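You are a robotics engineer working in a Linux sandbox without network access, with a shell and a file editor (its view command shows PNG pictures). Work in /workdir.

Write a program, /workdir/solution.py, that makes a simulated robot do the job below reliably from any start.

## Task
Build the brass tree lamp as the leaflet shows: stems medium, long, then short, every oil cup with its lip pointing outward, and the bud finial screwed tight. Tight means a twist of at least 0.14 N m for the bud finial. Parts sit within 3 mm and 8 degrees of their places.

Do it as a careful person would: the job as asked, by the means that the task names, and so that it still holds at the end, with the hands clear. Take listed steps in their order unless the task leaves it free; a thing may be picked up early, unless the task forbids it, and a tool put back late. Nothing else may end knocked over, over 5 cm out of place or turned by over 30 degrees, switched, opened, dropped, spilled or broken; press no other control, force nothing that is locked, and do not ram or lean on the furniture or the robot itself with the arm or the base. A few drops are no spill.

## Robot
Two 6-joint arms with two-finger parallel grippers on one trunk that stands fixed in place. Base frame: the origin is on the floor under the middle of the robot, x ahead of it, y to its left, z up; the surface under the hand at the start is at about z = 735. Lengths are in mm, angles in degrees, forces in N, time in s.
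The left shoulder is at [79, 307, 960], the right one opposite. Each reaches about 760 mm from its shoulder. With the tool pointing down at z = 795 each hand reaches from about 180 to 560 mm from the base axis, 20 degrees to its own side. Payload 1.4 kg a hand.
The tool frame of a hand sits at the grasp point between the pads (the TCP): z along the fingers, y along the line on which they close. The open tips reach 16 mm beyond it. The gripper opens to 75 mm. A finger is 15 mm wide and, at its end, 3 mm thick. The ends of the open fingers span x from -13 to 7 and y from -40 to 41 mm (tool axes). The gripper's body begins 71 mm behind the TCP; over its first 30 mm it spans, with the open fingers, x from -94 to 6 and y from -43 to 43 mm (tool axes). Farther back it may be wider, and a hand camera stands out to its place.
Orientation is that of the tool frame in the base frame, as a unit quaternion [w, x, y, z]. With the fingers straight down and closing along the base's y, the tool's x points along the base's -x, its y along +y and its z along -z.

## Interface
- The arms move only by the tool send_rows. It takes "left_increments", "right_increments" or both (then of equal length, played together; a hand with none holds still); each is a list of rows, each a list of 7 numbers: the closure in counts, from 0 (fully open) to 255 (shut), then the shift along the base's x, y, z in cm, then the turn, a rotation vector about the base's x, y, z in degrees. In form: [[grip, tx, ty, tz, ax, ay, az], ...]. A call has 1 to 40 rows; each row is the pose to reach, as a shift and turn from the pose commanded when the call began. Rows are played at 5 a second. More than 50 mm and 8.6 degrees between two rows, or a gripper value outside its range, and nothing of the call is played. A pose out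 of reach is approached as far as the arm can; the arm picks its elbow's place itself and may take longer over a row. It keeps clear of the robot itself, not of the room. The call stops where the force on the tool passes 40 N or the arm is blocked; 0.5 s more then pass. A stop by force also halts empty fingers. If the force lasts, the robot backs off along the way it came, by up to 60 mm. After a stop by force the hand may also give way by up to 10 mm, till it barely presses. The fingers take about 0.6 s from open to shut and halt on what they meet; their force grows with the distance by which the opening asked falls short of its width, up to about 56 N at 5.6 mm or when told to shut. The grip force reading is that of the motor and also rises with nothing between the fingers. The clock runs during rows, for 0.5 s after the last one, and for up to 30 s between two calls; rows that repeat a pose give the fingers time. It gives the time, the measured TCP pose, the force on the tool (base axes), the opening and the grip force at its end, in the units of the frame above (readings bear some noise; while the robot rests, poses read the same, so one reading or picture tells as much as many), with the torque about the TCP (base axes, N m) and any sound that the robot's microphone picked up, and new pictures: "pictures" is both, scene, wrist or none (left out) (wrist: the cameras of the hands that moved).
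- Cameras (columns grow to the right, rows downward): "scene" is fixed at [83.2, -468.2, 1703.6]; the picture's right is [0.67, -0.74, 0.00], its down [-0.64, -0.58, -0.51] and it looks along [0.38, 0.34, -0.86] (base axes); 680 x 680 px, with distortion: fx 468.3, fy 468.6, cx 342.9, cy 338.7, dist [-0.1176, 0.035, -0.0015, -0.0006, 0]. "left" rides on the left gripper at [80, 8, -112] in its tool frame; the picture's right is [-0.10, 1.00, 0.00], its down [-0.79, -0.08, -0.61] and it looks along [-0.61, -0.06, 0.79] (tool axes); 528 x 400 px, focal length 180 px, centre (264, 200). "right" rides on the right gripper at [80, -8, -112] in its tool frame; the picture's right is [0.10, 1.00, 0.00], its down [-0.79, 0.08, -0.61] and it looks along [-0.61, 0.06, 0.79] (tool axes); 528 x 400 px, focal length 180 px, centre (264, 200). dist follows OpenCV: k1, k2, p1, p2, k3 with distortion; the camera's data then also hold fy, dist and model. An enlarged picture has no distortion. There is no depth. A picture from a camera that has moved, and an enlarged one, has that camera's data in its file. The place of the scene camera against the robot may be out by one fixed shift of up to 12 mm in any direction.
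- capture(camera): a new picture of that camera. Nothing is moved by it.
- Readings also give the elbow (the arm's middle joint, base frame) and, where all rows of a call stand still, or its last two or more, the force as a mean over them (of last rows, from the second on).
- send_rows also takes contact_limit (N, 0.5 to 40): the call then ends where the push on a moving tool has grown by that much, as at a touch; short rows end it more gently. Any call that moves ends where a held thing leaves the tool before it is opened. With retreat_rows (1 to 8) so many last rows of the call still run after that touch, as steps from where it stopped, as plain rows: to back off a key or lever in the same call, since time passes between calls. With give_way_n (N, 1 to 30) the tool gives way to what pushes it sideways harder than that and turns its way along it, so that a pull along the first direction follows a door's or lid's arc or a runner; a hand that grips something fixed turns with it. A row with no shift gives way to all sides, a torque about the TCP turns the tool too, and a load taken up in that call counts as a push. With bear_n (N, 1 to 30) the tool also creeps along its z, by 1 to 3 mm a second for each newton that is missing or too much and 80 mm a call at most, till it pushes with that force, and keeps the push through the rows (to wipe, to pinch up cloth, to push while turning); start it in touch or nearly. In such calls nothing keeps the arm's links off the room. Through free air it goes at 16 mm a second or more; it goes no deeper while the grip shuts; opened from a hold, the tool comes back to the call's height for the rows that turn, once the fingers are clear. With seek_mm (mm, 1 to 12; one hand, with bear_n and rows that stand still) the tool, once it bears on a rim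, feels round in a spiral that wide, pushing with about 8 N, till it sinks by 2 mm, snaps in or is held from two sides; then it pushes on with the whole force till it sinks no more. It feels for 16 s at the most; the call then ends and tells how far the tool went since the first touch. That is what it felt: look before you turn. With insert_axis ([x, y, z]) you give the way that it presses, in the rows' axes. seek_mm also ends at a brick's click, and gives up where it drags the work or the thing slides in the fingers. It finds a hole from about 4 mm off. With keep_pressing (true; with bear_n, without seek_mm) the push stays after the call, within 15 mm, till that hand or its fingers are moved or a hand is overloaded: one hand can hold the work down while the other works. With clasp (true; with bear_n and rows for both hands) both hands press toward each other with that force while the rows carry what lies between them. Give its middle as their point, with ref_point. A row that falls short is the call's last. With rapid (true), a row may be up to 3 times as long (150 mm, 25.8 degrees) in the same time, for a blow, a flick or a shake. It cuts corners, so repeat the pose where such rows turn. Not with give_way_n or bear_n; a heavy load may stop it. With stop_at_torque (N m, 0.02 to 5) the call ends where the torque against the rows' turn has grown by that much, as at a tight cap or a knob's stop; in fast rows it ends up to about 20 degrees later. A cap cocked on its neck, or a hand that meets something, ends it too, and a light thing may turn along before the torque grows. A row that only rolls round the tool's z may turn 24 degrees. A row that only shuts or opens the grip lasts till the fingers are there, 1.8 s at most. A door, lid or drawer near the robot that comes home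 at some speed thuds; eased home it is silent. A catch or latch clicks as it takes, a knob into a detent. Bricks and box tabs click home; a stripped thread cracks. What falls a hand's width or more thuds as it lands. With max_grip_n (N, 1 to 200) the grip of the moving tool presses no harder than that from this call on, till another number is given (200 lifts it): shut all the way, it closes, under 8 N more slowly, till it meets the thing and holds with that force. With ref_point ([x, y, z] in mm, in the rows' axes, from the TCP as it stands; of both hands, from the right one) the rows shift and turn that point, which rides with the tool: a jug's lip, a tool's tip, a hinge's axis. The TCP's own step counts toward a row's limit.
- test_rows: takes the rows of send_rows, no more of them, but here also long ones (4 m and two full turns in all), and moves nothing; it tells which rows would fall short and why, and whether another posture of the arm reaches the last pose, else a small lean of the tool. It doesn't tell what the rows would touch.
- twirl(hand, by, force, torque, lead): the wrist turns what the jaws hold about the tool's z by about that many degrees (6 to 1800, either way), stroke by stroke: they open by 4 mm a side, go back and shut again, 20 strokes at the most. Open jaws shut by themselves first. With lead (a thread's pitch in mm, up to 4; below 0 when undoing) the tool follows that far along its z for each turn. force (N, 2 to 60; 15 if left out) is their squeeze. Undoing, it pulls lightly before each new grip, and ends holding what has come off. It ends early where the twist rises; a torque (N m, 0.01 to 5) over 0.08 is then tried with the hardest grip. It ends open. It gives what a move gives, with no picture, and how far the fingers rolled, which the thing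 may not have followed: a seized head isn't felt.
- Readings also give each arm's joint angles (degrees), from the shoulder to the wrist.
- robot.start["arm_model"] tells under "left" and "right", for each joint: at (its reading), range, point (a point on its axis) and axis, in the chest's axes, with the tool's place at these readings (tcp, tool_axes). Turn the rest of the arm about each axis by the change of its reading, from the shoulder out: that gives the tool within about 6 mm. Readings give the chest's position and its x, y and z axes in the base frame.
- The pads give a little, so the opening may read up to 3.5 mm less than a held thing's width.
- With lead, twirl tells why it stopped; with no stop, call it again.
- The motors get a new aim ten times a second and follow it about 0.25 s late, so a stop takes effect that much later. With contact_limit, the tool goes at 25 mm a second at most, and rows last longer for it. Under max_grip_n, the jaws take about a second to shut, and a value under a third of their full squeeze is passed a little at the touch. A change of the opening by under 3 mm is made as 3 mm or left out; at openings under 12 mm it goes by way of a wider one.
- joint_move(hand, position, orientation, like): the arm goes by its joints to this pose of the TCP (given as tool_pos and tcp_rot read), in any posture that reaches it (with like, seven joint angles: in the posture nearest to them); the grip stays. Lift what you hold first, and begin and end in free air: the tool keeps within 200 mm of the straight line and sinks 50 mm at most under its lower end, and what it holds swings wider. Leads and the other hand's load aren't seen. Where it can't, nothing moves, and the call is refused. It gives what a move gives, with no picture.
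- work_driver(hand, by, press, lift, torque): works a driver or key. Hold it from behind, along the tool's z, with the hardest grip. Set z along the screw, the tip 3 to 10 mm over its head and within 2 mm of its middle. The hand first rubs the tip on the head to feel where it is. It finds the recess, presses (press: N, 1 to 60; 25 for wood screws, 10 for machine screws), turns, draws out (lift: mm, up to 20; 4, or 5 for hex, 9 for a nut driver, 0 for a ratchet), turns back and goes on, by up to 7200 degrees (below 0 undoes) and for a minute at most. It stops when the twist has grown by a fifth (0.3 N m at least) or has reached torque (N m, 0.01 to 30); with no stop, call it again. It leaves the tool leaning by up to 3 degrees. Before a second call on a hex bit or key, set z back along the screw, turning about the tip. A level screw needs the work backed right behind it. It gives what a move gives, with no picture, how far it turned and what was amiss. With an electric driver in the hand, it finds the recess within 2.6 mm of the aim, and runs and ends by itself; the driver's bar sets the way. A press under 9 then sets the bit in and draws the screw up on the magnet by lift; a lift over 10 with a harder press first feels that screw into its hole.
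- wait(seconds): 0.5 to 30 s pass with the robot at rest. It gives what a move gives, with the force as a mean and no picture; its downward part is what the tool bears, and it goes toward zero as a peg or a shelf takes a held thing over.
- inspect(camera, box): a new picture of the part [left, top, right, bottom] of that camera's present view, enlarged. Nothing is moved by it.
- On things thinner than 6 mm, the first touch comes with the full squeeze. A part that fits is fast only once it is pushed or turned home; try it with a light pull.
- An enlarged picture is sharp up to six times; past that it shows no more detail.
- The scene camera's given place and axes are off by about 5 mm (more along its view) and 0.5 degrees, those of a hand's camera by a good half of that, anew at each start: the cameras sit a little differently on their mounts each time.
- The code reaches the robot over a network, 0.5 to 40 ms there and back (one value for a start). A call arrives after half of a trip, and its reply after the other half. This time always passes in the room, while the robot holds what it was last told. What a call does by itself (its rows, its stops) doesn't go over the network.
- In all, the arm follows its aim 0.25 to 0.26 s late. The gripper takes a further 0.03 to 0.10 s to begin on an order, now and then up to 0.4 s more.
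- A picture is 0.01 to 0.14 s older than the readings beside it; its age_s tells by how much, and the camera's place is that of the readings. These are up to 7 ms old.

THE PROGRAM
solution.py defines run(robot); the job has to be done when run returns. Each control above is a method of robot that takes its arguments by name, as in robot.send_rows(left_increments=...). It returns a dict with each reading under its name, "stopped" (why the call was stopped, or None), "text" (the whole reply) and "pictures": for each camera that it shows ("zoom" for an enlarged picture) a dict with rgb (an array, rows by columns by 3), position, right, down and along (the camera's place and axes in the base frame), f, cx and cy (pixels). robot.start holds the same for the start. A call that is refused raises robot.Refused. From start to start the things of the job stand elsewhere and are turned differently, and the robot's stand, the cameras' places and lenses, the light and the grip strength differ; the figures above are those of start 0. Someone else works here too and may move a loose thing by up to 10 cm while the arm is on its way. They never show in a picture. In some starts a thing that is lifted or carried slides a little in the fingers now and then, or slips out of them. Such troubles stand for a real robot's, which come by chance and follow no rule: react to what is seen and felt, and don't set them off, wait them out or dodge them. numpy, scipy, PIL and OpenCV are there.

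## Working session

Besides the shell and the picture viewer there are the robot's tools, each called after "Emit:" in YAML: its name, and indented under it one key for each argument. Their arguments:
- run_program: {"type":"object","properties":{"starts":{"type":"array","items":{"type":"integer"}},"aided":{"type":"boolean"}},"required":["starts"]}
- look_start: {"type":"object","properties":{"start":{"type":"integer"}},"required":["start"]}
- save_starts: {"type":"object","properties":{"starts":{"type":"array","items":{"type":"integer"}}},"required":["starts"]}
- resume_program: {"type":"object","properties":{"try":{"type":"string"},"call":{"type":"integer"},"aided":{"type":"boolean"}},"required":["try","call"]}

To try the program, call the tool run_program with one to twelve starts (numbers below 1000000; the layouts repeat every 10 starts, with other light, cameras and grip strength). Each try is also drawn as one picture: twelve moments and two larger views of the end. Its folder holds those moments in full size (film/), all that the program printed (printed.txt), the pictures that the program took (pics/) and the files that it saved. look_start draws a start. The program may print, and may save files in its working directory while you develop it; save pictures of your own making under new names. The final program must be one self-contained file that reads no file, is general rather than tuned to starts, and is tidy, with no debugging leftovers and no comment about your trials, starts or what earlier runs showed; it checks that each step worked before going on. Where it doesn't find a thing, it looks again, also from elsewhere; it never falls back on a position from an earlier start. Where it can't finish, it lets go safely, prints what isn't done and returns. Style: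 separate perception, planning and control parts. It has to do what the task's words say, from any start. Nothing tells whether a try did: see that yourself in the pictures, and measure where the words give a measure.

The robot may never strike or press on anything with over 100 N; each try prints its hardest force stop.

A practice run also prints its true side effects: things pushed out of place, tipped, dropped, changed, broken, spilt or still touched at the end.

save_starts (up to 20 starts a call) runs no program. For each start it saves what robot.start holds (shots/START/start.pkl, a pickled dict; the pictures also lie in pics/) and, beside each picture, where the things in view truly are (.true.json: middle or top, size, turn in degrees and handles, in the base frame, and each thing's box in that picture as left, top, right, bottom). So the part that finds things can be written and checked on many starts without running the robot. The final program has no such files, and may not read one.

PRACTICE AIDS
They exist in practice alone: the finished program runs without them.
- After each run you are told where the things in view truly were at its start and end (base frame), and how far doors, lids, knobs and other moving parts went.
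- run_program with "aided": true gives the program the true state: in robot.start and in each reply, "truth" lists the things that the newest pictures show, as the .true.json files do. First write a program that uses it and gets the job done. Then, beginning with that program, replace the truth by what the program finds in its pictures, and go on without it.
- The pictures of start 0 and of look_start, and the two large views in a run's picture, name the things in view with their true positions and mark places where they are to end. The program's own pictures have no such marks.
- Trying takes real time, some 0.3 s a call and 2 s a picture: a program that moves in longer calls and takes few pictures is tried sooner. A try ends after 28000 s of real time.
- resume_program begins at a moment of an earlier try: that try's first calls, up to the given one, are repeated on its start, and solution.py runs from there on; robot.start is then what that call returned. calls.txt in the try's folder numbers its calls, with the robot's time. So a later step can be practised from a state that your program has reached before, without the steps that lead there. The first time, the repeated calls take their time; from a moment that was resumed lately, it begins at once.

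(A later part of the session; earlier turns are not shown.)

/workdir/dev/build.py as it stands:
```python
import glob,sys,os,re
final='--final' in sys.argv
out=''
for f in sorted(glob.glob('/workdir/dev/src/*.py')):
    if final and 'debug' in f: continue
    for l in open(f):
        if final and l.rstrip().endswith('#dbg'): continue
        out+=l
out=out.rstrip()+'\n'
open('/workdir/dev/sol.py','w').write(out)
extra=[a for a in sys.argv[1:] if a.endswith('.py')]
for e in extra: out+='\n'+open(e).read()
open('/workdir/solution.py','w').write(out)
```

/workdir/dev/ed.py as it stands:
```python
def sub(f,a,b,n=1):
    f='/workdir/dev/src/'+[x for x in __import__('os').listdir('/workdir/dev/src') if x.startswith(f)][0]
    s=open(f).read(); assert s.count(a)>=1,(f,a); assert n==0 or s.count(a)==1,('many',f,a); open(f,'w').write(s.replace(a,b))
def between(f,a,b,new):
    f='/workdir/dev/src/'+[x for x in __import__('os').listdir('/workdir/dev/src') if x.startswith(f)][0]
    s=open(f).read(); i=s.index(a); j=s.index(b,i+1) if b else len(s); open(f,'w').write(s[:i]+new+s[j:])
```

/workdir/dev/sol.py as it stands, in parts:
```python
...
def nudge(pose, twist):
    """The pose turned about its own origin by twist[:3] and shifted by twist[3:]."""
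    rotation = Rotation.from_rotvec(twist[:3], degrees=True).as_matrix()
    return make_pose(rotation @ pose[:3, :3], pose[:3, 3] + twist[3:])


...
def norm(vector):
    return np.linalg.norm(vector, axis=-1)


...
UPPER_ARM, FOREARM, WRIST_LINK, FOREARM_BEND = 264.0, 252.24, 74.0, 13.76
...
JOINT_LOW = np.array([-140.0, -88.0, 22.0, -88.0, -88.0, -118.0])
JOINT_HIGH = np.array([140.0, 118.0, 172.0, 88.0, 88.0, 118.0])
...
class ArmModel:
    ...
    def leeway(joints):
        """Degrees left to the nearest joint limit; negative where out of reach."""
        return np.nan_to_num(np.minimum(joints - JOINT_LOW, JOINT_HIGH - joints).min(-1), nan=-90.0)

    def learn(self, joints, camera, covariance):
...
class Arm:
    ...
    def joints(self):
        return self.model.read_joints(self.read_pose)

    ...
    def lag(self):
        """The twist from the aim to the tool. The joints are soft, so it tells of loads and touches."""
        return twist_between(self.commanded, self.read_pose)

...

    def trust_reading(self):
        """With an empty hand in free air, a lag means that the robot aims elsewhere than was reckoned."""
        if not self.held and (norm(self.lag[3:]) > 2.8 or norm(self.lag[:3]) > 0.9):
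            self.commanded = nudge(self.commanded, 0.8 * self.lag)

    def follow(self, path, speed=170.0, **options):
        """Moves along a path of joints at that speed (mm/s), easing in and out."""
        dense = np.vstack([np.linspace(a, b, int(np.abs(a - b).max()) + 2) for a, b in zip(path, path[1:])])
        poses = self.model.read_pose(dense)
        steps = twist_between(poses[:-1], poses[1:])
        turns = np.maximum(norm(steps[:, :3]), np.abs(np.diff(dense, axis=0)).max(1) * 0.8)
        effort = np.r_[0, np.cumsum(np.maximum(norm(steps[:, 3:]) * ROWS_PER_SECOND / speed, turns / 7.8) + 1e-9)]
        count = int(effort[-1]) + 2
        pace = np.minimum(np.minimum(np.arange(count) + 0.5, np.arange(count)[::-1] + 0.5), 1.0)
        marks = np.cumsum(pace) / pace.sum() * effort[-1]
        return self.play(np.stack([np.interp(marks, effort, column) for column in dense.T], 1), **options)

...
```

```bash
cd /workdir; sed -n 1,330p dev/src/g_build.py
```

```text
class Handling:
    """Takes loose parts and sets them down."""

    def __init__(self, shop):
        self.shop, self.scene = shop, shop.scene

    def sees(self, arm, part, radius):
        """Measures a loose part from where the arm is; tells whether it lies within the radius."""
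        picture = self.shop.picture(arm, np.vstack([part.points + way for way in ring(radius, 0, 4)]))
        seen = measured(picture, self.scene.settled(part), radius, resting_spread(part.pose, 1.5), self.shop.brass(part), 180 * (radius > 8))
        log('look', part.kind.name, '%.2f' % seen.match, twist_between(part.pose, seen.pose))  #dbg
        if seen.match > 0.55:
            part.pose = seen.pose
        return seen.match > 0.55

    def look_in_hand(self, arm):
        """Measures how the held part sits in the fingers."""
        load = arm.load
        picture = self.shop.picture(arm, np.vstack([load.points, load.points - 8 * UP]))
        load.pose = picture.eye.pose @ invert(arm.model.mount) @ arm.in_hand
        seen = measured(picture, load, 10, IN_HAND_SPREAD, self.shop.brass(), 15 * (load.kind is CUP))
        in_hand = arm.model.mount @ invert(picture.eye.pose) @ seen.pose
        log('in hand', load.kind.name, '%.2f' % seen.match, twist_between(arm.in_hand, in_hand), 'width %.1f' % arm.opening)  #dbg
        if seen.match > 0.45:
            arm.in_hand = in_hand

    def above_ground(self, tool, opening):
        """The tool pose, lifted a little if its fingertips would graze the table or a board."""
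        tips = np.vstack([apply(tool @ finger, np.vstack(FINGER_SECTIONS[:2])) for finger in finger_poses(opening)])
        return shift(0, 0, np.clip(max(self.scene.support(tip) + 2 - tip[2] for tip in tips), 0, 4)) @ tool

    def take(self, move):
        """Takes a loose part and lifts it."""
        arm, part, shop = move.arm, move.part, self.shop
        kind, height = part.kind, hover_height(part.pose)
        shop.last_seen = part.middle
        arm.set_opening(move.opening)
        shop.travel(arm, raised(part.pose @ move.grasp, height))
        overview = shop.learn_posture(arm)
        if not self.sees(arm, part, 15):
            shop.lose(part)
            raise Setback(f"the {kind.name} is not where it was")
        shop.mind_strays(overview)
        obstacles = self.scene.obstacles(part)
        if best_placing(arm.model, obstacles, part.pose[None], invert(move.grasp), move.opening, [height]) is None:
            raise Setback(f"the {kind.name} needs another grasp")
        above = shift(0, 0, kind.radius + 8 if not kind.reach else 35)
        arm.slide(above @ part.pose @ move.grasp)
        if not self.sees(arm, part, 5):
            shop.lose(part)
            raise Setback(f"the {kind.name} is not under the hand")
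        tool = self.above_ground(part.pose @ move.grasp, move.opening)
        arm.slide(above @ tool)
        if arm.slide(tool, speed=40, contact_limit=14) and norm(arm.tool[:3, 3] - tool[:3, 3]) > 5:
            raise Setback(f"the fingers met something on the way to the {kind.name}")
        in_hand = invert(arm.tool) @ part.pose
        arm.shut(CARRY_SQUEEZE)
        log('gripped', kind.name, 'width %.1f of %.1f' % (arm.opening, move.width), twist_between(tool, arm.tool))  #dbg
        if abs(arm.opening - move.width) > 5:
            shop.lose(part)
            arm.open(move.opening)
            raise Setback(f"the fingers did not close on the {kind.name}")
        self.scene.loose.remove(part)
        off_centre = apply(in_hand @ move.grasp, GRIP_POINT[None])[0, 1]
        arm.held, arm.in_hand, arm.taken_from = kind, shift(0, -off_centre, 0) @ in_hand, part.pose
        arm.slide(raised(arm.tool, height))
        self.look_in_hand(arm)

    def set_down(self, arm, poses, falls=False):
        """Stands or lays the held part at the handiest of the poses; gives it, unless it falls over there."""
        kind, opening, shop = arm.held, min(arm.opening + 16, MAX_OPENING), self.shop
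        pose = best_placing(arm.model, self.scene.obstacles(), poses, arm.in_hand, opening)
        if pose is None:
            raise Setback(f"no way to set the {kind.name} down")
        shop.travel(arm, raised(pose @ invert(arm.in_hand), HOVER_Z))
        shop.mind_strays(shop.learn_posture(arm))
        if any(cdist(stray, apply(pose, kind.points)).min() < 5 for stray in self.scene.strays) or \
                best_placing(arm.model, self.scene.obstacles(), pose[None], arm.in_hand, opening) is None:
            raise Setback(f"the spot for the {kind.name} is not free")
        for height in (45, 14):
            tool = shift(0, 0, height) @ pose @ invert(arm.in_hand)
            if arm.slide(tool) or norm((arm.tool - tool)[:3, 3]) > 6:
                raise Setback(f"something is in the way of the {kind.name}")
        self.look_in_hand(arm)
        pose = nearest_equal(kind, pose, arm.load.pose)
        arm.slide(shift(0, 0, 8) @ pose @ invert(arm.in_hand), speed=40)
        arm.slide(shift(0, 0, -1) @ pose @ invert(arm.in_hand), speed=20)
        arm.relax()
        show_now(self.shop, arm, 'down')  #dbg
        part = Body.of(kind, pose)
        arm.open(opening)
        arm.slide(raised(arm.tool, HOVER_Z))
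        if falls:
            self.shop.last_seen = part.middle
            return None
        self.scene.loose.append(part)
        self.sees(arm, part, 12)
        return part

    def put_down(self, arm):
        """Gets rid of the held part at any free spot, upright if that can be."""
        kind, obstacles = arm.held, self.scene.obstacles()
        spots = list(itertools.islice(free_spots(self.scene, obstacles, kind, [arm], 25), 4))
        for attitude in (np.eye(4), turn("y", 180.0 * kind.reversible), arm.taken_from) if spots else ():
            poses = np.concatenate([resting_at(kind, turn("z", AROUND) @ attitude, spot) for spot in spots])
            if best_placing(arm.model, obstacles, poses, arm.in_hand, arm.opening + 16) is not None:
                return self.set_down(arm, poses)
        return self.set_down(arm, arm.taken_from[None])

    def fetch(self, parts, goal_costs, early=False):
        """Brings the handiest of the parts toward the builder's hand, by way of stops; tells whether it is there.

        early: the part is only to be brought to a stop.
        """
        name, shop = parts[0].kind.name, self.shop
        for _ in range(4):
            moves = [plan_move(self.scene, part, goal_costs, shop.builder, shop.helper, early) for part in parts]
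            move = min(filter(None, moves), key=lambda move: move.cost, default=None)
            if move is None:
                for part in parts:
                    shop.lose(part)
                raise Setback(f"no way to take the {name}")
            log('MOVE', describe(move, move.part))  #dbg
            self.scene.failed_grasps.append(move.part.pose @ move.grasp)
            self.take(move)
            self.scene.failed_grasps.pop()
            if move.stop is None:
                return True
            parts = [self.set_down(move.arm, move.part.kind.equals(move.stop), move.falls)]
            if early or move.falls:
                return False
        raise Setback(f"the {name} does not come to stand")


class Fitting:
    """Puts the part that the builder holds in its place on the lamp, and checks it there."""

    def __init__(self, shop, handling):
        self.shop, self.scene, self.handling = shop, shop.scene, handling
        self.builder, self.helper = shop.builder, shop.helper
        self.side_view = False
        self.unchecked = None

    def watch(self, target):
        """Brings the helper's camera to look across the builder's line of sight."""
        sight = bearing(target - self.builder.model.camera(self.builder.joints)[:3, 3])
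        across = np.clip(wrap(sight + 160, 180) - 70, -110, -30)
        self.side_view = self.shop.view(self.helper, target, across, 50, 260, beside_other=True)

    def sight(self, base, place, part=None):
        """Measures a part, or else the held one, and the base that it goes on, as the builder's camera sees them."""
        builder, shop = self.builder, self.shop
        points = np.vstack([(part or builder.load).points, ring(30, -35, 8) + (base.pose @ place)[:3, 3]])
        pictures = [shop.picture(builder, points)]
        tool = pictures[0].eye.pose @ invert(builder.model.mount)
        seen = Body.of(base.kind, base.pose, (1.5, 1.5, 4, 3, 3, 2) if base.kind.reach else (0.4, 0.4, 3, 3, 3, 2))
        stems = [stem for stem in self.scene.fitted if base.kind is FOOT and stem.kind.reversible and stem is not part]
        seen.pieces = seen.pieces + [apply(invert(base.pose) @ stem.pose, piece) for stem in stems for piece in stem.pieces]
        clutter = shop.brass(base, part, *stems)
        if part is None:
            load = Body.of(builder.held, tool @ builder.in_hand, IN_HAND_SPREAD)
        else:
            load = Body.of(part.kind, part.pose, (3, 3, 6, 3, 3, 2))
        way = shift(image_shift(pictures[0], seen, 8, clutter + [load]))
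        seen.pose, load.pose = way @ seen.pose, way @ load.pose if part else load.pose
        fit(pictures, [load, seen], (12, 8, 5), clutter)
        if part and part.kind.folds:
            load.pose = load.pose @ best_turn(pictures, load, clutter + [seen])
        if self.side_view:
            pictures.append(shop.picture(self.helper, points, (0.3, 0.3, 0.3, 5, 5, 5)))
            align_side_view(pictures[1], seen, load, pictures[0].eye, clutter)
        fit(pictures, [load, seen], (8, 6, 4, 3, 3), clutter)
        if part is None:
            log('sight %.2f %.2f' % (load.match, seen.match), twist_between(builder.in_hand, invert(tool) @ load.pose))  #dbg
            builder.in_hand = invert(tool) @ load.pose
        return load, seen

    def line_up(self, base, place):
        """Steers the held part to the place by sight; gives the base as it was seen."""
        builder, kind = self.builder, self.builder.held
        for tolerance in (0, 1.0, 1.3, 1.6, 2.0, 2.5):
            load, seen = self.sight(base, place)
            if min(load.match, seen.match) < 0.35:
                raise Setback(f"the {kind.name} and its place are not to be seen")
            goal = seen.pose @ place
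            if not kind.folds:
                goal = shift(goal[:3, 3] - load.pose[:3, 3]) @ aligned(load.pose, goal[:3, 2])
            error = twist_between(load.pose, goal)
            log('line up', error, 'base', twist_between(base.pose, seen.pose))  #dbg
            step = error * (0.6 if tolerance else 1.0)
            step[5] *= not tolerance or abs(error[5]) > 3
            tool = nudge(builder.load.pose, step) @ invert(builder.in_hand)
            builder.shift_aim(twist_between(builder.tool, tool), 15)
            if norm(error[3:5]) < tolerance and norm(error[:3]) < 1.5 * tolerance:
                return seen
        raise Setback(f"the {kind.name} does not line up")

    def insert(self, base, place, depth, slack):
        """Lines the held part up at a place, given in the frame of the base, and lowers it by the depth.

        It may fall short of that by the slack. Gives the base as it was seen.
        """
        builder, goal = self.builder, base.pose @ place
        self.shop.travel(builder, shift(0, 0, 22) @ goal @ invert(builder.in_hand))
        self.handling.look_in_hand(builder)
        builder.slide(shift(0, 0, 6) @ goal @ invert(builder.in_hand), 40)
        self.watch(goal[:3, 3])
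        for _ in range(3):
            seen = self.line_up(base, place)
            down = -seen.pose[:3, 2]
            way = depth + (seen.pose @ place - builder.load.pose)[:3, 3] @ down
            went = builder.push(down * (way + 1), 18)
            log('inserted %.1f of %.1f' % (went, way))  #dbg
            show_now(self.shop, builder, 'entered')  #dbg
            if went > way - slack:
                return seen
            builder.push(-down * (way + 1), 30)
        raise Setback(f"the {builder.held.name} does not go into its place")

    def over_rod(self, kind):
        """The heights through which the hand lowers a part down the rod."""
        top = self.scene.foot.pose[2, 3] + ROD_HEIGHT + kind.grip_height
        return [top + 30, top - 20, top - 70]

    def start_on_rod(self, depth, slack):
        """Brings the held part by the depth over the rod's end; gives the way down the rod."""
        builder, scene, kind = self.builder, self.scene, self.builder.held
        seat = best_placing(builder.model, scene.obstacles(), kind.equals(scene.seat(kind)), builder.in_hand,
                            builder.opening + 16, self.over_rod(kind))
        if seat is None:
            raise Setback(f"the {kind.name} does not sit well in the fingers")
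        if seat[2, 2] < 0:
            seat, builder.in_hand = seat @ kind.flip, builder.in_hand @ kind.flip
        place = invert(scene.foot.pose) @ seat
        place[2, 3] = ROD_HEIGHT + HOVER_GAP
        self.unchecked = scene.foot, Body.of(kind, scene.seat(kind))
        if kind is FINIAL:
            self.unchecked[1].pose = scene.foot.pose @ shift(0, 0, ROD_HEIGHT - depth)
        return -self.insert(scene.foot, place, HOVER_GAP + depth, slack).pose[:3, 2]

    def release(self):
        """Lets the held part go in its place, backs off and checks it."""
        base, part = self.unchecked
        self.builder.relax()
        show_now(self.shop, self.builder, 'seated')  #dbg
        self.builder.open(self.builder.opening + 16)
        self.scene.fitted.append(part)
        self.shop.withdraw(self.builder)
        if not self.check(base, part):
            raise Setback(f"the {part.kind.name} did not stay in its place")

    def thread(self):
        """Slides the held stem or crown down the rod."""
        builder, seat = self.builder, self.scene.seat(self.builder.held)
        down = self.start_on_rod(14, 4.0)
        for short, speed in ((16, 50), (4, 18)):
            builder.push(down * max(builder.load.pose[2, 3] - seat[2, 3] - short, 1), speed)
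        self.release()

    def seat_cup(self, crown, socket):
        """Lowers the held cup into the socket; if the crown has crept round, the cup brings it back."""
        builder, scene, place = self.builder, self.scene, invert(crown.pose) @ socket
        if best_placing(builder.model, scene.obstacles(), socket[None], builder.in_hand, builder.opening + 16,
                        [hover_height(socket)]) is None:
            raise Setback("the cup does not sit well in the fingers")
        self.unchecked = crown, Body.of(CUP, socket)
        depth = SOCKET_RIM - SOCKET_FLOOR + 6
        seen = self.insert(crown, shift(0, 0, depth) @ place, depth, 2.7)
        back = wrap(bearing(scene.seat(crown.kind)[:3, 0]) - bearing(seen.pose[:3, 0]), 360 / crown.kind.folds)
        back = np.clip(back, -20, 20) if abs(back) > 3 else 0.0
        log('crown back', back)  #dbg
        if back:
            builder.swing(seen.pose[:3, 3], back)
        scene.move_crown(crown, (turn("z", back) @ seen.pose)[:3, :3])
        self.unchecked[1].pose = crown.pose @ place
        self.release()

    def sightings(self, base, part, from_here):
        """The poses of a part on the lamp, measured against its base, from one side after the other."""
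        builder, place = self.builder, invert(base.pose) @ part.pose
        outward = bearing(part.middle - builder.model.shoulder[:3, 3])
        for azimuth in [None] * from_here + [0, 45, -45]:
            if azimuth is not None:
                self.side_view = False
                if not self.shop.view(builder, part.middle, outward + azimuth, 35 if part.kind is CUP else 50, 190):
                    continue
            seen, under = self.sight(base, place, part)
            log('CHECK', part.kind.name, '%.2f %.2f' % (seen.match, under.match), twist_between(place, invert(under.pose) @ seen.pose), 'base', twist_between(base.pose, under.pose))  #dbg
            if seen.match > 0.55:
                yield base.pose @ invert(under.pose) @ seen.pose if under.match > 0.5 else seen.pose

    def check(self, base, part, from_here=True):
        """Tells whether a fitted part sits well. One that does not counts as loose or, if unseen, as missing."""
        scene, pose = self.scene, None
        for pose in self.sightings(base, part, from_here):
            if sits_well(part, pose):
                if part.kind.reach:
                    scene.move_crown(part, pose[:3, :3])
                self.unchecked = None
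                return True
        scene.fitted.remove(part)
        self.shop.last_seen, self.unchecked = part.middle, None
        if pose is not None and part.kind is CUP:
            scene.loose.append(Body.of(CUP, pose))
        return False

    def review(self):
        """After a setback at the lamp: finds the foot again, and looks whether the part has dropped into its place."""
        base, part = self.unchecked
        offset = invert(base.pose) @ part.pose
        self.shop.find_foot()
        part.pose = base.pose @ offset
        if part not in self.scene.fitted and part.kind in self.shop.missing():
            self.scene.fitted.append(part)
        if part in self.scene.fitted:
            self.check(base, part, from_here=False)
        self.unchecked = None


class Screwing:
    """Screws the finial down the rod, stroke by stroke."""

    def __init__(self, shop, fitting):
        self.shop, self.scene, self.builder, self.fitting = shop, shop.scene, shop.builder, fitting
        self.aimed_twist = AIMED_TWIST
        self.finial = self.axis = self.midway = None

    def start(self):
        """Rests the held finial on the rod's end and gives it a first turn, so that the thread takes."""
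        builder, fitting = self.builder, self.fitting
```

```bash
cd /workdir; sed -n 331,580p dev/src/g_build.py; cat dev/src/y_debug.py
```

```text
        fitting.start_on_rod(THREAD_LEAD_IN, 3.0)
        builder.relax()
        builder.push(-UP, 18)
        fitting.side_view = False
        self.shop.park(self.shop.helper)
        point, aim = builder.load.pose[:3, 3], builder.model.tool(builder.aim)
        forward, _ = turning_range(builder.model, self.scene.obstacles(), aim, point, builder.opening + 16)
        log('first stroke', forward, _)  #dbg
        builder.swing(point, max(forward, -45), 0.5)
        fitting.release()

    def sight(self):
        """The way from where the finial is thought to be to where it is seen, and the gap under it."""
        stem, finial = self.scene.on_rod(SHORT), self.finial
        seen, under = self.fitting.sight(stem, invert(stem.pose) @ finial.pose, finial)
        log('finial seen %.2f %.2f' % (seen.match, under.match), (seen.pose - finial.pose)[:3, 3], 'gap %.1f' % (seen.pose[2, 3] - under.pose[2, 3] - SHORT.height))  #dbg
        if seen.match < 0.4:
            self.fitting.unchecked = self.scene.foot, finial
            raise Setback("the finial is not to be seen on the rod")
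        return (seen.pose - finial.pose)[:3, 3], seen.pose[2, 3] - under.pose[2, 3] - SHORT.height

    def approach(self, obstacles):
        """Brings the open hand round the finial, midway between the ends of a stroke."""
        builder = self.builder
        self.shop.park(self.shop.helper)
        tool = plan_screwing(builder.model, obstacles, self.finial, SCREW_OPENING)
        builder.set_opening(SCREW_OPENING + 10)
        self.shop.travel(builder, shift(clear_way(builder.model, obstacles, tool, SCREW_OPENING)) @ tool)
        builder.slide(tool, 60)
        way, _ = self.sight()
        self.midway, self.axis = shift(way) @ tool, self.finial.pose[:3, 3] + way + FINIAL.grip_height * UP

    def let_go(self, angle):
        """Opens the hand and swings it round the finial, till it stands at that angle from midway."""
        builder = self.builder
        builder.open(SCREW_OPENING)
        builder.swing(self.axis, angle - wrap(bearing(builder.tool[:3, 1]) - bearing(self.midway[:3, 1])))
        builder.slide(turn_about(self.axis, angle) @ self.midway, 30)

    def grip(self, angle):
        self.let_go(angle)
        self.builder.shut(SCREW_SQUEEZE)
        checkpoint(self.assembly, 'stroke')  #dbg
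        if abs(self.builder.opening - FINIAL.grip_width) > 4:
            self.fitting.unchecked = self.scene.foot, self.finial
            raise Setback("the fingers did not close on the finial")

    @property
    def way_left(self):
        return self.finial.pose[2, 3] - self.scene.seat(FINIAL)[2, 3]

    def stroke(self, first, last, **options):
        """Turns the finial from one angle of the hand to another; tells whether a rising twist stopped that.

        The soft arm follows the rod, so the way that the hand takes tells where the rod truly is.
        """
        builder, sink = self.builder, THREAD_PITCH * (first - last) / 360
        self.grip(first)
        start = builder.tool
        stopped = builder.swing(self.axis, last - first, sink + 0.4, **options)
        log('stroke', first, last, stopped and 'STOP', builder.lag, builder.reading('moment'), 'felt', (pivot_of(start, builder.tool, self.axis) - self.axis)[:2], 'left %.1f' % self.way_left, 'w %.1f' % builder.opening)  #dbg
        if stopped and "torque" not in stopped:
            raise Setback(f"the hand stopped in a stroke: {stopped}")
        if not stopped:
            down = shift(0, 0, -min(sink, self.way_left))
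            self.finial.pose, self.midway = down @ self.finial.pose, down @ self.midway
            self.axis += min(abs(first - last) / 150, 0.7) * (pivot_of(start, builder.tool, self.axis) - self.axis)
        return bool(stopped)

    def is_down(self):
        """Whether the finial has been turned far enough to be on the stem, or is seen to be."""
        if self.way_left < 3:
            return True
        self.let_go(0)
        return self.sight()[1] < 3.5

    def pull_tight(self, first, last):
        """Turns on in small steps till the twist is well over what is asked; tells whether it came to that."""
        twists = []
        self.grip(first)
        for _ in range(int(min(first - last, 60) / 3)):
            self.builder.swing(self.axis, -3.0)
            twists.append(self.builder.twist)
            log('  twist', self.builder.lag, self.builder.reading('moment'), 'w %.1f' % self.builder.opening, '%.2f' % twists[-1])  #dbg
            if len(twists) > 5 and np.mean(twists[-3:]) > self.aimed_twist:
                return True
        self.aimed_twist = max(self.aimed_twist - 0.04, LEAST_TWIST)
        return False

    def screw_down(self, obstacles):
        """Makes strokes till the finial is tight. One that binds before it is down has started askew, and is undone."""
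        for number in range(MOST_STROKES):
            forward, back = turning_range(self.builder.model, obstacles, self.midway, self.axis, SCREW_OPENING)
            if back - forward < 30:
                raise Setback("there is no room to turn the finial")
            if not self.stroke(back if number or forward > -30 else 0, forward, stop_at_torque=SEATING_TORQUE):
                continue
            if not self.is_down():
                for _ in range(2):
                    self.stroke(forward, back)
            elif self.pull_tight(back, forward):
                return
        raise Setback("the finial does not come tight")

    def tighten(self):
        self.finial, self.fitting.side_view = self.scene.on_rod(FINIAL), False
        obstacles = self.scene.obstacles(self.finial)
        self.approach(obstacles)
        try:
            self.screw_down(obstacles)
        finally:
            self.let_go(0)
            self.shop.withdraw(self.builder)


class Assembly:
    """Goes through the leaflet's steps, and picks up the thread after each setback."""

    def __init__(self, robot):
        self.shop = Workshop(robot)
        self.scene, self.builder = self.shop.scene, self.shop.builder
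        self.handling = Handling(self.shop)
        self.fitting = Fitting(self.shop, self.handling)
        self.screwing = Screwing(self.shop, self.fitting)
        self.screwing.assembly = self  #dbg
        self.surveyed = self.tight = False

    def look_round(self):
        self.shop.get_bearings()
        self.shop.survey()
        self.surveyed = True

    def loose(self, kind):
        """The loose parts of a kind; missing ones are searched for first."""
        self.shop.search(kind)
        parts = [part for part in self.scene.loose if part.kind is kind]
        if not parts:
            raise Setback(f"no {kind.name} is to be found")
        return parts

    def rod_costs(self, kind):
        scene = self.scene
        return fitting_costs(self.builder.model, scene.obstacles(), kind, scene.seat(kind), self.fitting.over_rod(kind))

    def clear_behind(self):
        """Brings forward the parts to which the growing lamp would bar the way."""
        for kind in STACK[2:]:
            part = self.loose(kind)[0]
            if self.shop.arm_for(part.middle) is self.builder:
                now, later = (picking_costs(self.builder.model, scene.obstacles(part), part)[0].min()
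                              for scene in (self.scene, self.scene.finished()))
                log('behind', part.kind.name, now, later)  #dbg
                if later > now + 2:
                    self.handling.fetch([part], self.rod_costs(kind), early=True)

    def stack(self, kind):
        if kind is LOWER_CROWN:
            self.clear_behind()
        if self.handling.fetch(self.loose(kind), self.rod_costs(kind)):
            (self.screwing.start if kind is FINIAL else self.fitting.thread)()

    def hang_cup(self, crown):
        """Fills the farthest free socket; a cup that sits badly in one is set right first."""
        scene, cups = self.scene, self.loose(CUP)
        free = [socket for socket, cup in zip(sockets_of(crown), scene.cups_on(crown)) if cup is None]
        socket = max(free, key=lambda socket: norm(socket[:3, 3] - self.builder.model.shoulder[:3, 3]))
        for stray, near in itertools.product(cups, free):
            if norm(stray.middle - near[:3, 3]) < 40:
                socket, cups = near, [stray]
                self.fitting.unchecked = crown, Body.of(CUP, socket)
        costs = fitting_costs(self.builder.model, scene.obstacles(cups[0]), CUP, socket, [hover_height(socket)])
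        if self.handling.fetch(cups, costs):
            self.fitting.seat_cup(crown, socket)

    def tighten(self):
        self.screwing.tighten()
        self.tight = True

    def steps_left(self):
        """The steps that are not done, in their order, as (description, action)."""
        if not self.surveyed:
            yield "finding the parts", self.look_round
        for kind in STACK:
            part = self.scene.on_rod(kind)
            if part is None:
                yield f"fitting the {kind.name}", functools.partial(self.stack, kind)
            for _ in range(self.scene.cups_on(part).count(None) if part else kind.folds):
                yield f"setting a cup on the {kind.name}", functools.partial(self.hang_cup, part)
        if not self.tight:
            yield "tightening the finial", self.tighten

    def free_hands(self):
        """Brings both hands, empty, into free air. A part that is on the rod already is let go there."""
        shop, scene = self.shop, self.scene
        for arm in shop.arms:
            if arm.closure == 255 and (not arm.held or scene.round_rod(arm.load)):
                shop.last_seen = arm.tool[:3, 3]
                arm.open(arm.opening + 16)
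            if grip_z(arm.tool) < HOVER_Z - 5 and not scene.near_rod(arm.tool[:3, 3]):
                arm.slide(raised(arm.tool, HOVER_Z))
            elif not arm.held and scene.obstacles().clearance(arm.shells(arm.joints[None]))[0] < 10:
                shop.withdraw(arm)
            if arm.held:
                self.handling.put_down(arm)

    def build(self):
        """Works till the lamp is done, or till many tries in a row bring it no farther."""
        fewest, tries = np.inf, 0
        while steps := list(self.steps_left()):
            fewest, tries = min(fewest, len(steps)), 0 if len(steps) < fewest else tries + 1
            if tries > MOST_TRIES:
                return
            description, action = steps[0]
            checkpoint(self, description)  #dbg
            try:
                if self.surveyed:
                    self.free_hands()
                    self.shop.examine_strays()
                    if tries and tries % 4 == 0 and self.scene.on_rod(FINIAL) is None:
                        self.shop.survey()
                (self.fitting.review if self.fitting.unchecked else action)()
            except (Setback, ValueError) as setback:
                print(f"Setback in {description}: {setback}")
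                log('SETBACK', setback, '' if isinstance(setback, Setback) else traceback.format_exc())  #dbg

    def leave(self):
        """Lets go of whatever is held and takes both hands away from the lamp."""
        for action in (self.free_hands, self.free_hands, *(functools.partial(self.shop.park, arm) for arm in self.shop.arms)):
            try:
                action()
            except (Setback, ValueError) as setback:
                print(f"Setback in taking the hands away: {setback}")


def run(robot):
    robot = Spy(robot)  #dbg
    assembly = Assembly(robot)
    assembly = resumed(robot, assembly)  #dbg
    assembly.build()
    assembly.leave()
    undone = list(dict.fromkeys(description for description, _ in assembly.steps_left()))
    print("Not done: " + "; ".join(undone) if undone else "The lamp is built and the finial is tight.")
import pickle, time, os, sys, traceback
np.set_printoptions(precision=2, suppress=True, linewidth=170)
NAMES={'medium lamp stem':MEDIUM,'long lamp stem':LONG,'short lamp stem':SHORT,'four-armed crown':LOWER_CROWN,'three-armed crown':UPPER_CROWN,'brass oil cup':CUP,'bud finial':FINIAL,'lamp foot':FOOT}
class D:
    calls=0; t=0; n=0; shots=[]; truth={}; on=False
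def log(*a):
    if D.on: print('[%d %.0fs c%.0f]'%(D.calls,D.t,time.process_time()),*a,file=open('log.txt','a'),flush=True)
class Spy:
    def __init__(s,robot): s.r=robot; s.start=robot.start; s.Refused=robot.Refused; D.on=True; s.note(robot.start)
    def note(s,r):
        D.t=r.get('time',D.t)
        if r.get('truth'): D.truth=r['truth']
    def __getattr__(s,name):
        def call(**kw):
            r=getattr(s.r,name)(**kw); D.calls+=1; s.note(r)
            if r.get('stopped'): log('STOPPED',r['stopped'])
            if name not in('capture','inspect'): pickle.dump((D.calls,name,kw,{k:v for k,v in r.items() if k not in('pictures',)}),open('calls.pkl','ab'))
            extra=[l for l in r['text'].split('\n') if not l.startswith(('time:','left_','right_','chest','stopped')) and 'joints allow' not in l]
            if extra and name=='send_rows' and any(extra): log('TEXT',' / '.join(extra)[:300])
            return r
        return call
def overlay(p,bodies,clutter=()):
    im=p.rgb.copy()
    for b in bodies:
        pts,uv,n=p.outline(b,p.mask([*clutter,*[o for o in bodies if o is not b and o.colour=='brass']]))
        if not len(pts): continue
        off,w=p.edge_offsets(b.colour,uv,n,3)
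        for (u,v),o,ww in zip(uv,off,w): cv2.circle(im,(int(round(u)),int(round(v))),1 if p.focal>250 else 0,(255,0,255) if abs(o)<1.5 and ww>.3 else (255,0,0),-1)
    return im
def show(tag,p,bodies,clutter=()):
    if not D.on: return
    im=overlay(p,bodies,clutter); cv2.putText(im,'%d %s'%(D.calls,tag),(4,16),0,.5,(255,255,0),1)
    os.makedirs('dbg',exist_ok=True); D.n+=1; cv2.imwrite('dbg/%03d_%d_%s.jpg'%(D.n,D.calls,tag.split()[0]),im[...,::-1],[1,85])
_fit=fit
def fit(pictures,bodies,reaches,clutter=()):
    e0=[p.eye.pose for p in pictures]; _fit(pictures,bodies,reaches,clutter)
    if not D.on: return
    who=sys._getframe(1).f_code.co_name
    if who=='track': who=sys._getframe(3).f_code.co_name
    if who not in('explain_blob','<genexpr>') and reaches[-1]<=3:
        for p,e in zip(pictures,e0): show(who+' '+' '.join('%.2f'%b.match for b in bodies),p,bodies,clutter)
        if who in('learn_posture','find_mount','find_foot','measure_board'): log('  fit',who,np.array([b.match for b in bodies]),*[twist_between(e,p.eye.pose) for p,e in zip(pictures,e0) if max(p.eye.spread)>0])
def describe(m,part):
    u=invert(m.grasp)[:3,2]; T=part.pose@m.grasp
    return '%s(%.0f,%.0f t%.0f) %s c%.0f a=%.0f%s wp=%.0f az=%.0f -> %s'%(part.kind.name,*part.middle[:2],tilt_of(part.pose),m.arm.side[0],m.cost,np.degrees(np.arctan2(-u[0],-u[2])),' END' if abs(u[1])>.9 else '',angle_between(T[:3,2],-UP),bearing(T[:3,1])-90,'goal' if m.stop is None else '(%.0f,%.0f t%.0f)'%(*m.stop[:2,3],tilt_of(m.stop)))
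def show_now(shop,arm,tag):
    log(tag,'F',arm.reading('contact_force'),'M',arm.reading('moment'),'lag',arm.lag)
    show(tag,shop.picture(arm,ring(60,0,8)+arm.tool[:3,3]),shop.scene.lamp+shop.loads)

_play=Arm.play
def play(self,rows,**o):
    c=self.commanded; r=_play(self,rows,**o); want=self.model.read_pose(np.asarray(rows)[-1])
    if D.on: print('[%d %.0fs]'%(D.calls,D.t),self.side[0],len(rows),'lag',twist_between(want,self.read_pose),'F',self.reading('contact_force'),'M',self.reading('moment'),'w %.1f'%self.opening,'q',self.joints.round(),o or '',r or '',file=open('moves.txt','a'))
    return r
Arm.play=play
KINDS={k.name:k for k in KIT+[FOOT]}
class Pk(pickle.Pickler):
    def persistent_id(s,o):
        if isinstance(o,Kind): return 'K'+o.name
        if isinstance(o,Spy): return 'R'
        if isinstance(o,type) and o.__name__ in globals() and globals()[o.__name__] is o and o.__module__==Body.__module__: return 'C'+o.__name__
    def reducer_override(s,o):
        if type(o).__module__==Body.__module__ and hasattr(o,'__dict__') and not isinstance(o,type) and not callable(o):
            return (object.__new__,(type(o),),{k:v for k,v in o.__dict__.items() if k!='reply'})
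        return NotImplemented
def checkpoint(A,tag):
    log('==== CKPT',tag); os.makedirs('ck',exist_ok=True)
    try:
        with open('ck/%d.pkl'%D.calls,'wb') as f: Pk(f).dump(A)
    except Exception as e: log('ckpt failed',repr(e))
def restore(robot,path):
    class U(pickle.Unpickler):
        def persistent_load(s,i): return KINDS[i[1:]] if i[0]=='K' else robot if i=='R' else globals()[i[1:]]
    A=U(open(path,'rb')).load(); D.calls=int(os.path.basename(path)[:-4])
    r=robot.start if 'right_tool_pos' in robot.start else robot.wait(seconds=.5)
    for arm in (A.shop.builder,A.shop.helper): arm.reply=r
    return A
RESUME=None
def resumed(robot,A):
    return restore(robot,RESUME) if RESUME else A
```

```bash
cd /workdir/dev; cat tip.py tip2.py; cat ed.py; cat replay.py | head -60; ls /tmp/*.pkl; ls
```

```text
"""tip.py: collects the pictures of tipped cups -> /tmp/tip.pkl"""
from ev5 import *
def load_ck(run,ck,R):
    class U(pickle.Unpickler):
        def persistent_load(s,i): return KINDS[i[1:]] if i[0]=='K' else R if i=='R' else globals()[i[1:]]
    return U(open(f'/workdir/runs/{run}/ck/{ck}.pkl','rb')).load()
def dataset(run):
    R=Replay('/workdir/runs/'+run); cks=sorted(int(os.path.basename(f)[:-4]) for f in glob.glob(f'/workdir/runs/{run}/ck/*.pkl'))[1:]
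    A0=load_ck(run,cks[0],R); W=true_frame(A0,R)
    cups={}
    for n in sorted(R.C):
        for t in R.C[n][3]['truth']:
            if t['name']=='brass oil cup' and 30<t['tilt']<120 and t['centre'][2]<756: cups.setdefault((*np.round(t['centre']),t['yaw'],t['tilt']),[t,[]])[1].append(n)
    first=[int(l[1:].split()[0]) for l in open(f'/workdir/runs/{run}/log.txt') if 'measure_board' in l][-1]
    out=[]
    for key,(t,ns) in cups.items():
        if len(ns)<6: continue
        spot=apply(invert(W),np.array([t['centre']],float))[0]; pics=[]; now=None
        for n in range(max(first+1,ns[0]),ns[-1]+1):
            if R.names[n-1]!='inspect': continue
            ck=min([c for c in cks if c>=n],default=cks[-1])
            if ck!=now: A=load_ck(run,ck,R); now=ck
            shop=A.shop; R.seek(n-1)
            for arm in shop.arms: arm.reply=R.start; arm.held=None
            pos=json.load(open(R.P[n][:-4]+'.json'))['position']; arm=min(shop.arms,key=lambda a:norm((a.read_pose@a.read_mount)[:3,3]-pos))
            p=shop.picture(arm,ring(50,0,4))
            if p.shows(ring(20,0,6)+spot).all() and p.pixels_per_mm(spot)>.6: p.n=n; pics.append(p)
        out.append(dict(run=run,t=t,spot=spot,yaw=t['yaw']-bearing(W[:3,0]),pics=pics,scene=A0.scene))
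    return out
def save(obj,path):
    with open(path,'wb') as f: Pk(f).dump(obj)
def read(path):
    class U(pickle.Unpickler):
        def persistent_load(s,i): return KINDS[i[1:]] if i[0]=='K' else None if i=='R' else globals()[i[1:]]
    return U(open(path,'rb')).load()
if __name__=='__main__':
    D_=[]
    for run in sorted(os.listdir('/workdir/runs')):
        if run[:3] in('017','018','019','020') and run[-1] in '0234579':
            for d in dataset(run):
                D_.append(d); print(len(D_)-1,run,d['t']['centre'],d['t']['yaw'],d['t']['tilt'],[(p.n,round(p.pixels_per_mm(d['spot']),1)) for p in d['pics']][:14],len(d['pics']),flush=True)
    save(D_,'/tmp/tip.pkl')
"""true poses of the tipped cups"""
from tip import *
Ds=read('/tmp/tip.pkl'); ims=[]
for i,d in enumerate(Ds):
    P=d['pics']; P=P[:2]+sorted(P[2:],key=lambda p:-p.pixels_per_mm(d['spot']))[:12:2]; best=[]
    for roll in np.arange(-180,180,15.):
        A=turn('y',float(d['t']['tilt']))@turn('z',roll); A=turn('z',d['yaw']-bearing(A[:3,0]))@A
        pose=shift(d['spot']-A[:3,:3]@[5.7,0,13])@A
        if abs(apply(pose,CUP.corners)[:,2].min()-735)>5: continue
        b=Body.of(CUP,pose,(3,3,3,6,6,1)); V=[p.loosened(2.0) for p in P]; fit(V,[b],(12,10,8,6,4,3,3)); best.append((b.match,roll,b,V))
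    m,roll,b,V=max(best,key=lambda x:x[0]); A=b.pose; r=-bearing(-A[2,:3]*[1,1,0])
    d['true']=b.pose; d['views']=V
    print(i,d['run'][4:],'match %.2f'%m,'roll %.0f tilt %.1f/%d'%(r,tilt_of(A),d['t']['tilt']),'low %.1f'%(apply(A,CUP.corners)[:,2].min()-735),'dyaw %.0f'%wrap(bearing(A[:3,0])-d['yaw']),['%.2f'%measured(v,b,3,(1,1,1,2,2,1)).match for v in V],flush=True)
    v=V[-1]; c=v.project(b.middle)[0]; s=v.pixels_per_mm(b.middle); k=3.6/s
    ims.append(cv2.warpAffine(overlay(v,[b]),np.array([[k,0,150-k*c[0]],[0,k,150-k*c[1]]]),(300,300)))
save(Ds,'/tmp/tip.pkl')
cv2.imwrite('/workdir/view/a.png',np.vstack([np.hstack(ims[i:i+5]) for i in range(0,20,5)])[...,::-1])
def sub(f,a,b,n=1):
    f='/workdir/dev/src/'+[x for x in __import__('os').listdir('/workdir/dev/src') if x.startswith(f)][0]
    s=open(f).read(); assert s.count(a)>=1,(f,a); assert n==0 or s.count(a)==1,('many',f,a); open(f,'w').write(s.replace(a,b))
def between(f,a,b,new):
    f='/workdir/dev/src/'+[x for x in __import__('os').listdir('/workdir/dev/src') if x.startswith(f)][0]
    s=open(f).read(); i=s.index(a); j=s.index(b,i+1) if b else len(s); open(f,'w').write(s[:i]+new+s[j:])
"""Replays a recorded run with its own code and dumps the state at each sight/sees/look_in_hand. usage: replay.py run"""
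import sys,os,glob,pickle,json,cv2,numpy as np
class End(BaseException): pass
class Replay:
    class Refused(Exception): pass
    def __init__(s,run,n=0):
        s.run=run; s.C={}; f=open(run+'/calls.pkl','rb')
        try:
            while 1: c=pickle.load(f); s.C[c[0]]=c
        except EOFError: pass
        s.names=[l.split()[3] for l in open(run+'/calls.txt')]
        P=sorted((p for p in glob.glob(run+'/pics/*.png') if not os.path.basename(p).startswith('000')),key=lambda p:int(os.path.basename(p).split('_')[0]))
        s.P=dict(zip([i+1 for i,nm in enumerate(s.names) if nm in('inspect','capture')],P)); s.seek(n)
    def seek(s,n):
        s.n=n; k=max([k for k in s.C if k<=n],default=None); s.start=s.C[k][3] if k else None
    def nxt(s,name):
        s.n+=1
        if s.n>len(s.names) or s.names[s.n-1]!=name: raise End(s.n,name)
    def send_rows(s,**kw): s.nxt('send_rows'); return s.C[s.n][3]
    def shot(s): c=json.load(open(s.P[s.n][:-4]+'.json')); c['rgb']=cv2.imread(s.P[s.n])[...,::-1].copy(); return c
    def capture(s,camera): s.nxt('capture'); return {'text':'','pictures':{camera:s.shot()}}
    def inspect(s,camera,box): s.nxt('inspect'); return {'text':'','pictures':{'zoom':s.shot()}}
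if __name__=='__main__':
    RUN=os.path.abspath(sys.argv[1]); out="/workdir/cases/"+os.path.basename(RUN); os.makedirs(out,exist_ok=True); os.chdir(out)
    exec(compile(open(RUN+"/solution.py").read(),'s.py','exec'))
    R=Replay(RUN); cks=sorted(int(os.path.basename(f)[:-4]) for f in glob.glob(RUN+'/ck/*.pkl'))
    def hook(cls,name):
        old=getattr(cls,name)
        def new(self,*a,**k):
            with open(f'{out}/{name}_{R.n}.pkl','wb') as f: Pk(f).dump((self,a,k))
            return old(self,*a,**k)
        setattr(cls,name,new)
    hook(Fitting,'sight'); hook(Handling,'sees'); hook(Handling,'look_in_hand')
    spy=Spy.__new__(Spy); spy.Refused=R.Refused
    for nm in('send_rows','capture','inspect'): setattr(spy,nm,getattr(R,nm))
    def checkpoint(A,tag):
        if tag!='stroke' and R.n>first: raise End(R.n,'ck')
    for first in cks[1:]:
        R.seek(first); spy.start=R.start; A=restore(spy,f'{RUN}/ck/{first}.pkl')
        try: A.build()
        except End as e: print(first,e.args,end=' ',flush=True)
/tmp/cups.pkl
/tmp/tip.pkl
/tmp/wk5.pkl
__pycache__
all.sh
b1.py
b2.py
bo.py
bo2.py
build.py
c1.pkl
c1.py
c2.py
c3.py
c4.pkl
c4.py
c5.py
c6.py
cups0.pkl
cups4.pkl
cups7.pkl
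cy.py
e1.py
e2.py
e3.py
e4.py
e40.py
e41.py
e42.py
e43.py
e44.py
ed.py
ev.py
ev2.py
ev3.py
ev4.py
ev5.py
ev6.py
ev7.py
ev8.py
f1.py
f2.py
fa.py
fs.py
ft.py
kin.py
lagq.py
ld.py
lg.sh
m.py
mf.py
mm.py
mock.py
p1.py
p2.py
p3.py
p4.py
par.sh
per.py
q1.py
replay.py
s1.py
s2.py
sb.py
sol.py
src
t1.py
t2.py
t3.py
t4.py
t5.py
t6.py
tip.py
tip2.py
tw.py
tw2.py
v1.py
v2.py
v3.py
w1.py
w2.py
w3.py
w4.py
when.py
wk.py
wk0.py
wk1.py
wk2.py
wk3.py
wk4.py
wk5.py
wk6.py
x1.py
x2.py
x3.py
x4.py
x7.py
```

```bash
cd /workdir/dev; cat > e50.py <<'EOF'
from ed import *
sub('b_','''        """Degrees left to the nearest joint limit; negative where out of reach."""
        return np.nan_to_num(np.minimum(joints - JOINT_LOW, JOINT_HIGH - joints).min(-1), nan=-90.0)
''','''        """Degrees left to the nearest joint limit; negative where out of reach. A stretched arm bends its wrist less."""
        wrist_room = 91 - 140 / np.maximum(joints[..., 2] - FOREARM_BEND, 1) - joints[..., 3]
        room = np.minimum(joints - JOINT_LOW, JOINT_HIGH - joints).min(-1)
        return np.nan_to_num(np.minimum(room, wrist_room), nan=-90.0)
''')
between('e_','    def trust_reading','    def follow','''    def trust_reading(self):
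        """With an empty hand in free air and no joint at its end, a lag means that the robot aims elsewhere than reckoned."""
        size = max(norm(self.lag[3:]) / 2.8, norm(self.lag[:3]) / 0.9)
        if not self.held and size > 1 and self.model.leeway(self.aim) > 8:
            self.commanded = nudge(self.commanded, min(0.8, 1.6 / size) * self.lag)

''')
EOF
python3 e50.py; cd ..; python3 dev/build.py; cat dev/ev5.py | head -40; cat dev/ev8.py; cat dev/v1.py | head -30; cat dev/par.sh
```

```text
"""ev5.py kind runs: errors of sees() against truth (X=code to patch)"""
from ev import *
import ld
def true_frame(F,R):
    T=getattr(R,'board',None)
    if T is None:
        T=R.board=next((t for c in R.C.values() for t in c[3]['truth'] if t['name']=='lamp work board'))
    return shift(*T['centre'][:2],747)@turn('z',T['yaw']+90)@invert(F.scene.work_board.pose)
if __name__=='__main__':
  flt=sys.argv[1]; exec(os.environ.get('X',''),sys.modules['ld'].__dict__); E=[]
  old=ld.measured; got=[]
  ld.measured=lambda *a,**k:(got.append(old(*a,**k)),got[-1])[1]
  for run in sys.argv[2:]:
    for R,n,F,a,k in cases('018_start'+run if len(run)<4 else run,'sees'):
        arm,part,radius=a
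        if flt not in part.kind.name or part.middle[2]>790: continue
        W=true_frame(F,R); F.sees(*a,**k); b=got[-1]; P=W@b.pose
        mine=apply(P,np.array([CENTRE.get(b.kind,b.kind.middle)]))[0]; t=truth_of(R,b.kind,mine)
        if t is None: continue
        S=turn('z',-bearing((W@b.pose-W@arm.model.camera(arm.joints))[:3,3]))[:3,:3]; e=S@(mine-t['centre'])
        ye=wrap(bearing(P[:3,0])-t['yaw']) if t['tilt']<10 and b.kind is CUP else 0
        up=t['tilt']<10 or b.kind is not CUP
        if norm(e)<12 and up: E.append(np.r_[e,ye,b.match*100,b.middle[2]<752,arm.side=='left'])
        if os.environ.get('ALL') or b.match<.62 or (up and abs(ye)>3): print(run[-2:],n,arm.side[0],radius,'%.2f'%b.match,e.round(1),'yaw %.0f'%ye,'tilt %.0f/%d'%(tilt_of(b.pose),t['tilt']))
  E=np.array(E)
  for nm,s in(('table r',(E[:,5]==1)&(E[:,6]==0)),('board r',(E[:,5]==0)&(E[:,6]==0)),('table l',(E[:,5]==1)&(E[:,6]==1)),('board l',(E[:,5]==0)&(E[:,6]==1))):
    if s.any(): print(nm,s.sum(),'mean',E[s,:5].mean(0),'sd',E[s,:5].std(0))
"""ev8.py runs: identification in the recorded surveys against truth"""
from ev5 import *
def survey_pictures(run):
    R=Replay('/workdir/runs/'+run); ck=sorted(int(os.path.basename(f)[:-4]) for f in glob.glob(f'/workdir/runs/{run}/ck/*.pkl'))[1]
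    class U(pickle.Unpickler):
        def persistent_load(s,i): return KINDS[i[1:]] if i[0]=='K' else R if i=='R' else globals()[i[1:]]
    A=U(open(f'/workdir/runs/{run}/ck/{ck}.pkl','rb')).load(); shop=A.shop; shop.scene.loose=[]
    first=[int(l[1:].split()[0]) for l in open(f'/workdir/runs/{run}/log.txt') if 'measure_board' in l][-1]; G={'left':[],'right':[]}
    for n in range(first+1,ck+1):
        if R.names[n-1]=='inspect':
            R.seek(n-1); side=[k for k in R.C[max(k for k in R.C if k<n)][2] if k.endswith('increments')][0].split('_')[0]
            for arm in shop.arms: arm.reply=R.start
            G[side].append(shop.picture(shop.builder if side=='right' else shop.helper,ring(50,0,4)))
    T={}
    for n in sorted(R.C):
        if n<=ck:
            for t in R.C[n][3]['truth']:
                if t['name'] in NAMES and t['name']!='lamp foot': T[t['name'],tuple(np.round(t['centre']))]=t
    return A,R,G,list(T.values())
if __name__=='__main__':
    exec(os.environ.get('X',''),sys.modules['ld'].__dict__); M=[]
    old=ld.explain_blob; got=[]
    ld.explain_blob=lambda *a:(got.append((a[1],old(*a))),got[-1][1])[1]
    for run in sys.argv[1:]:
        A,R,G,T=survey_pictures(run); W=true_frame(A,R); got.clear(); t0=time.time()
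        A.shop.identify(G["left"],G["right"])
        near=lambda p:min(T,key=lambda t:norm(np.array(t['centre'][:2])-apply(W,p[None])[0][:2]))
        for blob,B in got:
            t=near(B[0].middle if B else blob.spot); k=NAMES[t['name']]; d=norm(np.array(t['centre'][:2])-apply(W,blob.spot[None])[0][:2])
            ok=lambda b:b.kind is k and abs(min(tilt_of(b.pose),180-tilt_of(b.pose) if k.reversible else 999)-min(t['tilt'],180-t['tilt']))<20
            a=max([b.match for b in B if ok(b)],default=0); o=max([b for b in B if not ok(b)],key=lambda b:b.match,default=None); om=o.match if o else .45
            if B: M.append((a,a-om))
            if os.environ.get('ALL') or (B and (a-om<.12 or a<.65)): print(run[-2:],t['name'][:14],'t%d'%t['tilt'],'d%.0f'%d,'true %.2f'%a,'other',o and (o.kind.name,'t%.0f %.2f'%(tilt_of(o.pose),o.match)))
        bad=[(b.kind.name,near(b.middle)['name']) for b in A.scene.loose if NAMES[near(b.middle)['name']] is not b.kind]
        if bad or A.shop.missing(): print('   ',run,'WRONG',bad,'missing',[k.name for k in A.shop.missing()])
    M=np.array(M); print(len(M),'true mean %.2f min %.2f margin mean %.2f'%(M[:,0].mean(),M[:,0].min(),M[:,1].mean()),np.sort(M[:,1])[:12])
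import inspect
src=open('/workdir/dev/sol.py').read()
def patch(name,a,b,cls=None):
    i=src.index(('    ' if cls else '')+'def '+name+'('); import re,textwrap
    j=re.search(r'\n\n(    def |\ndef |\nclass |\n# )',src[i:]).start()+i
    s=textwrap.dedent(src[i:j]); assert a in s,(name,a); g=sys.modules['ld'].__dict__; l={}
    exec(s.replace(a,b),g,l)
    if cls: setattr(g[cls],name,l[name])
    else: g[name]=l[name]
#!/bin/bash
# par.sh script: runs it on two halves of the recorded runs
cd /workdir/dev
python3 $1 017_start21 017_start22 018_start30 018_start31 018_start33 019_start42 019_start45 019_start47 > /tmp/p1.txt 2>&1 &
python3 $1 017_start25 017_start29 018_start34 018_start36 018_start38 019_start43 019_start48 019_start49 > /tmp/p2.txt 2>&1
wait; cat /tmp/p1.txt /tmp/p2.txt | cut -c1-170
```

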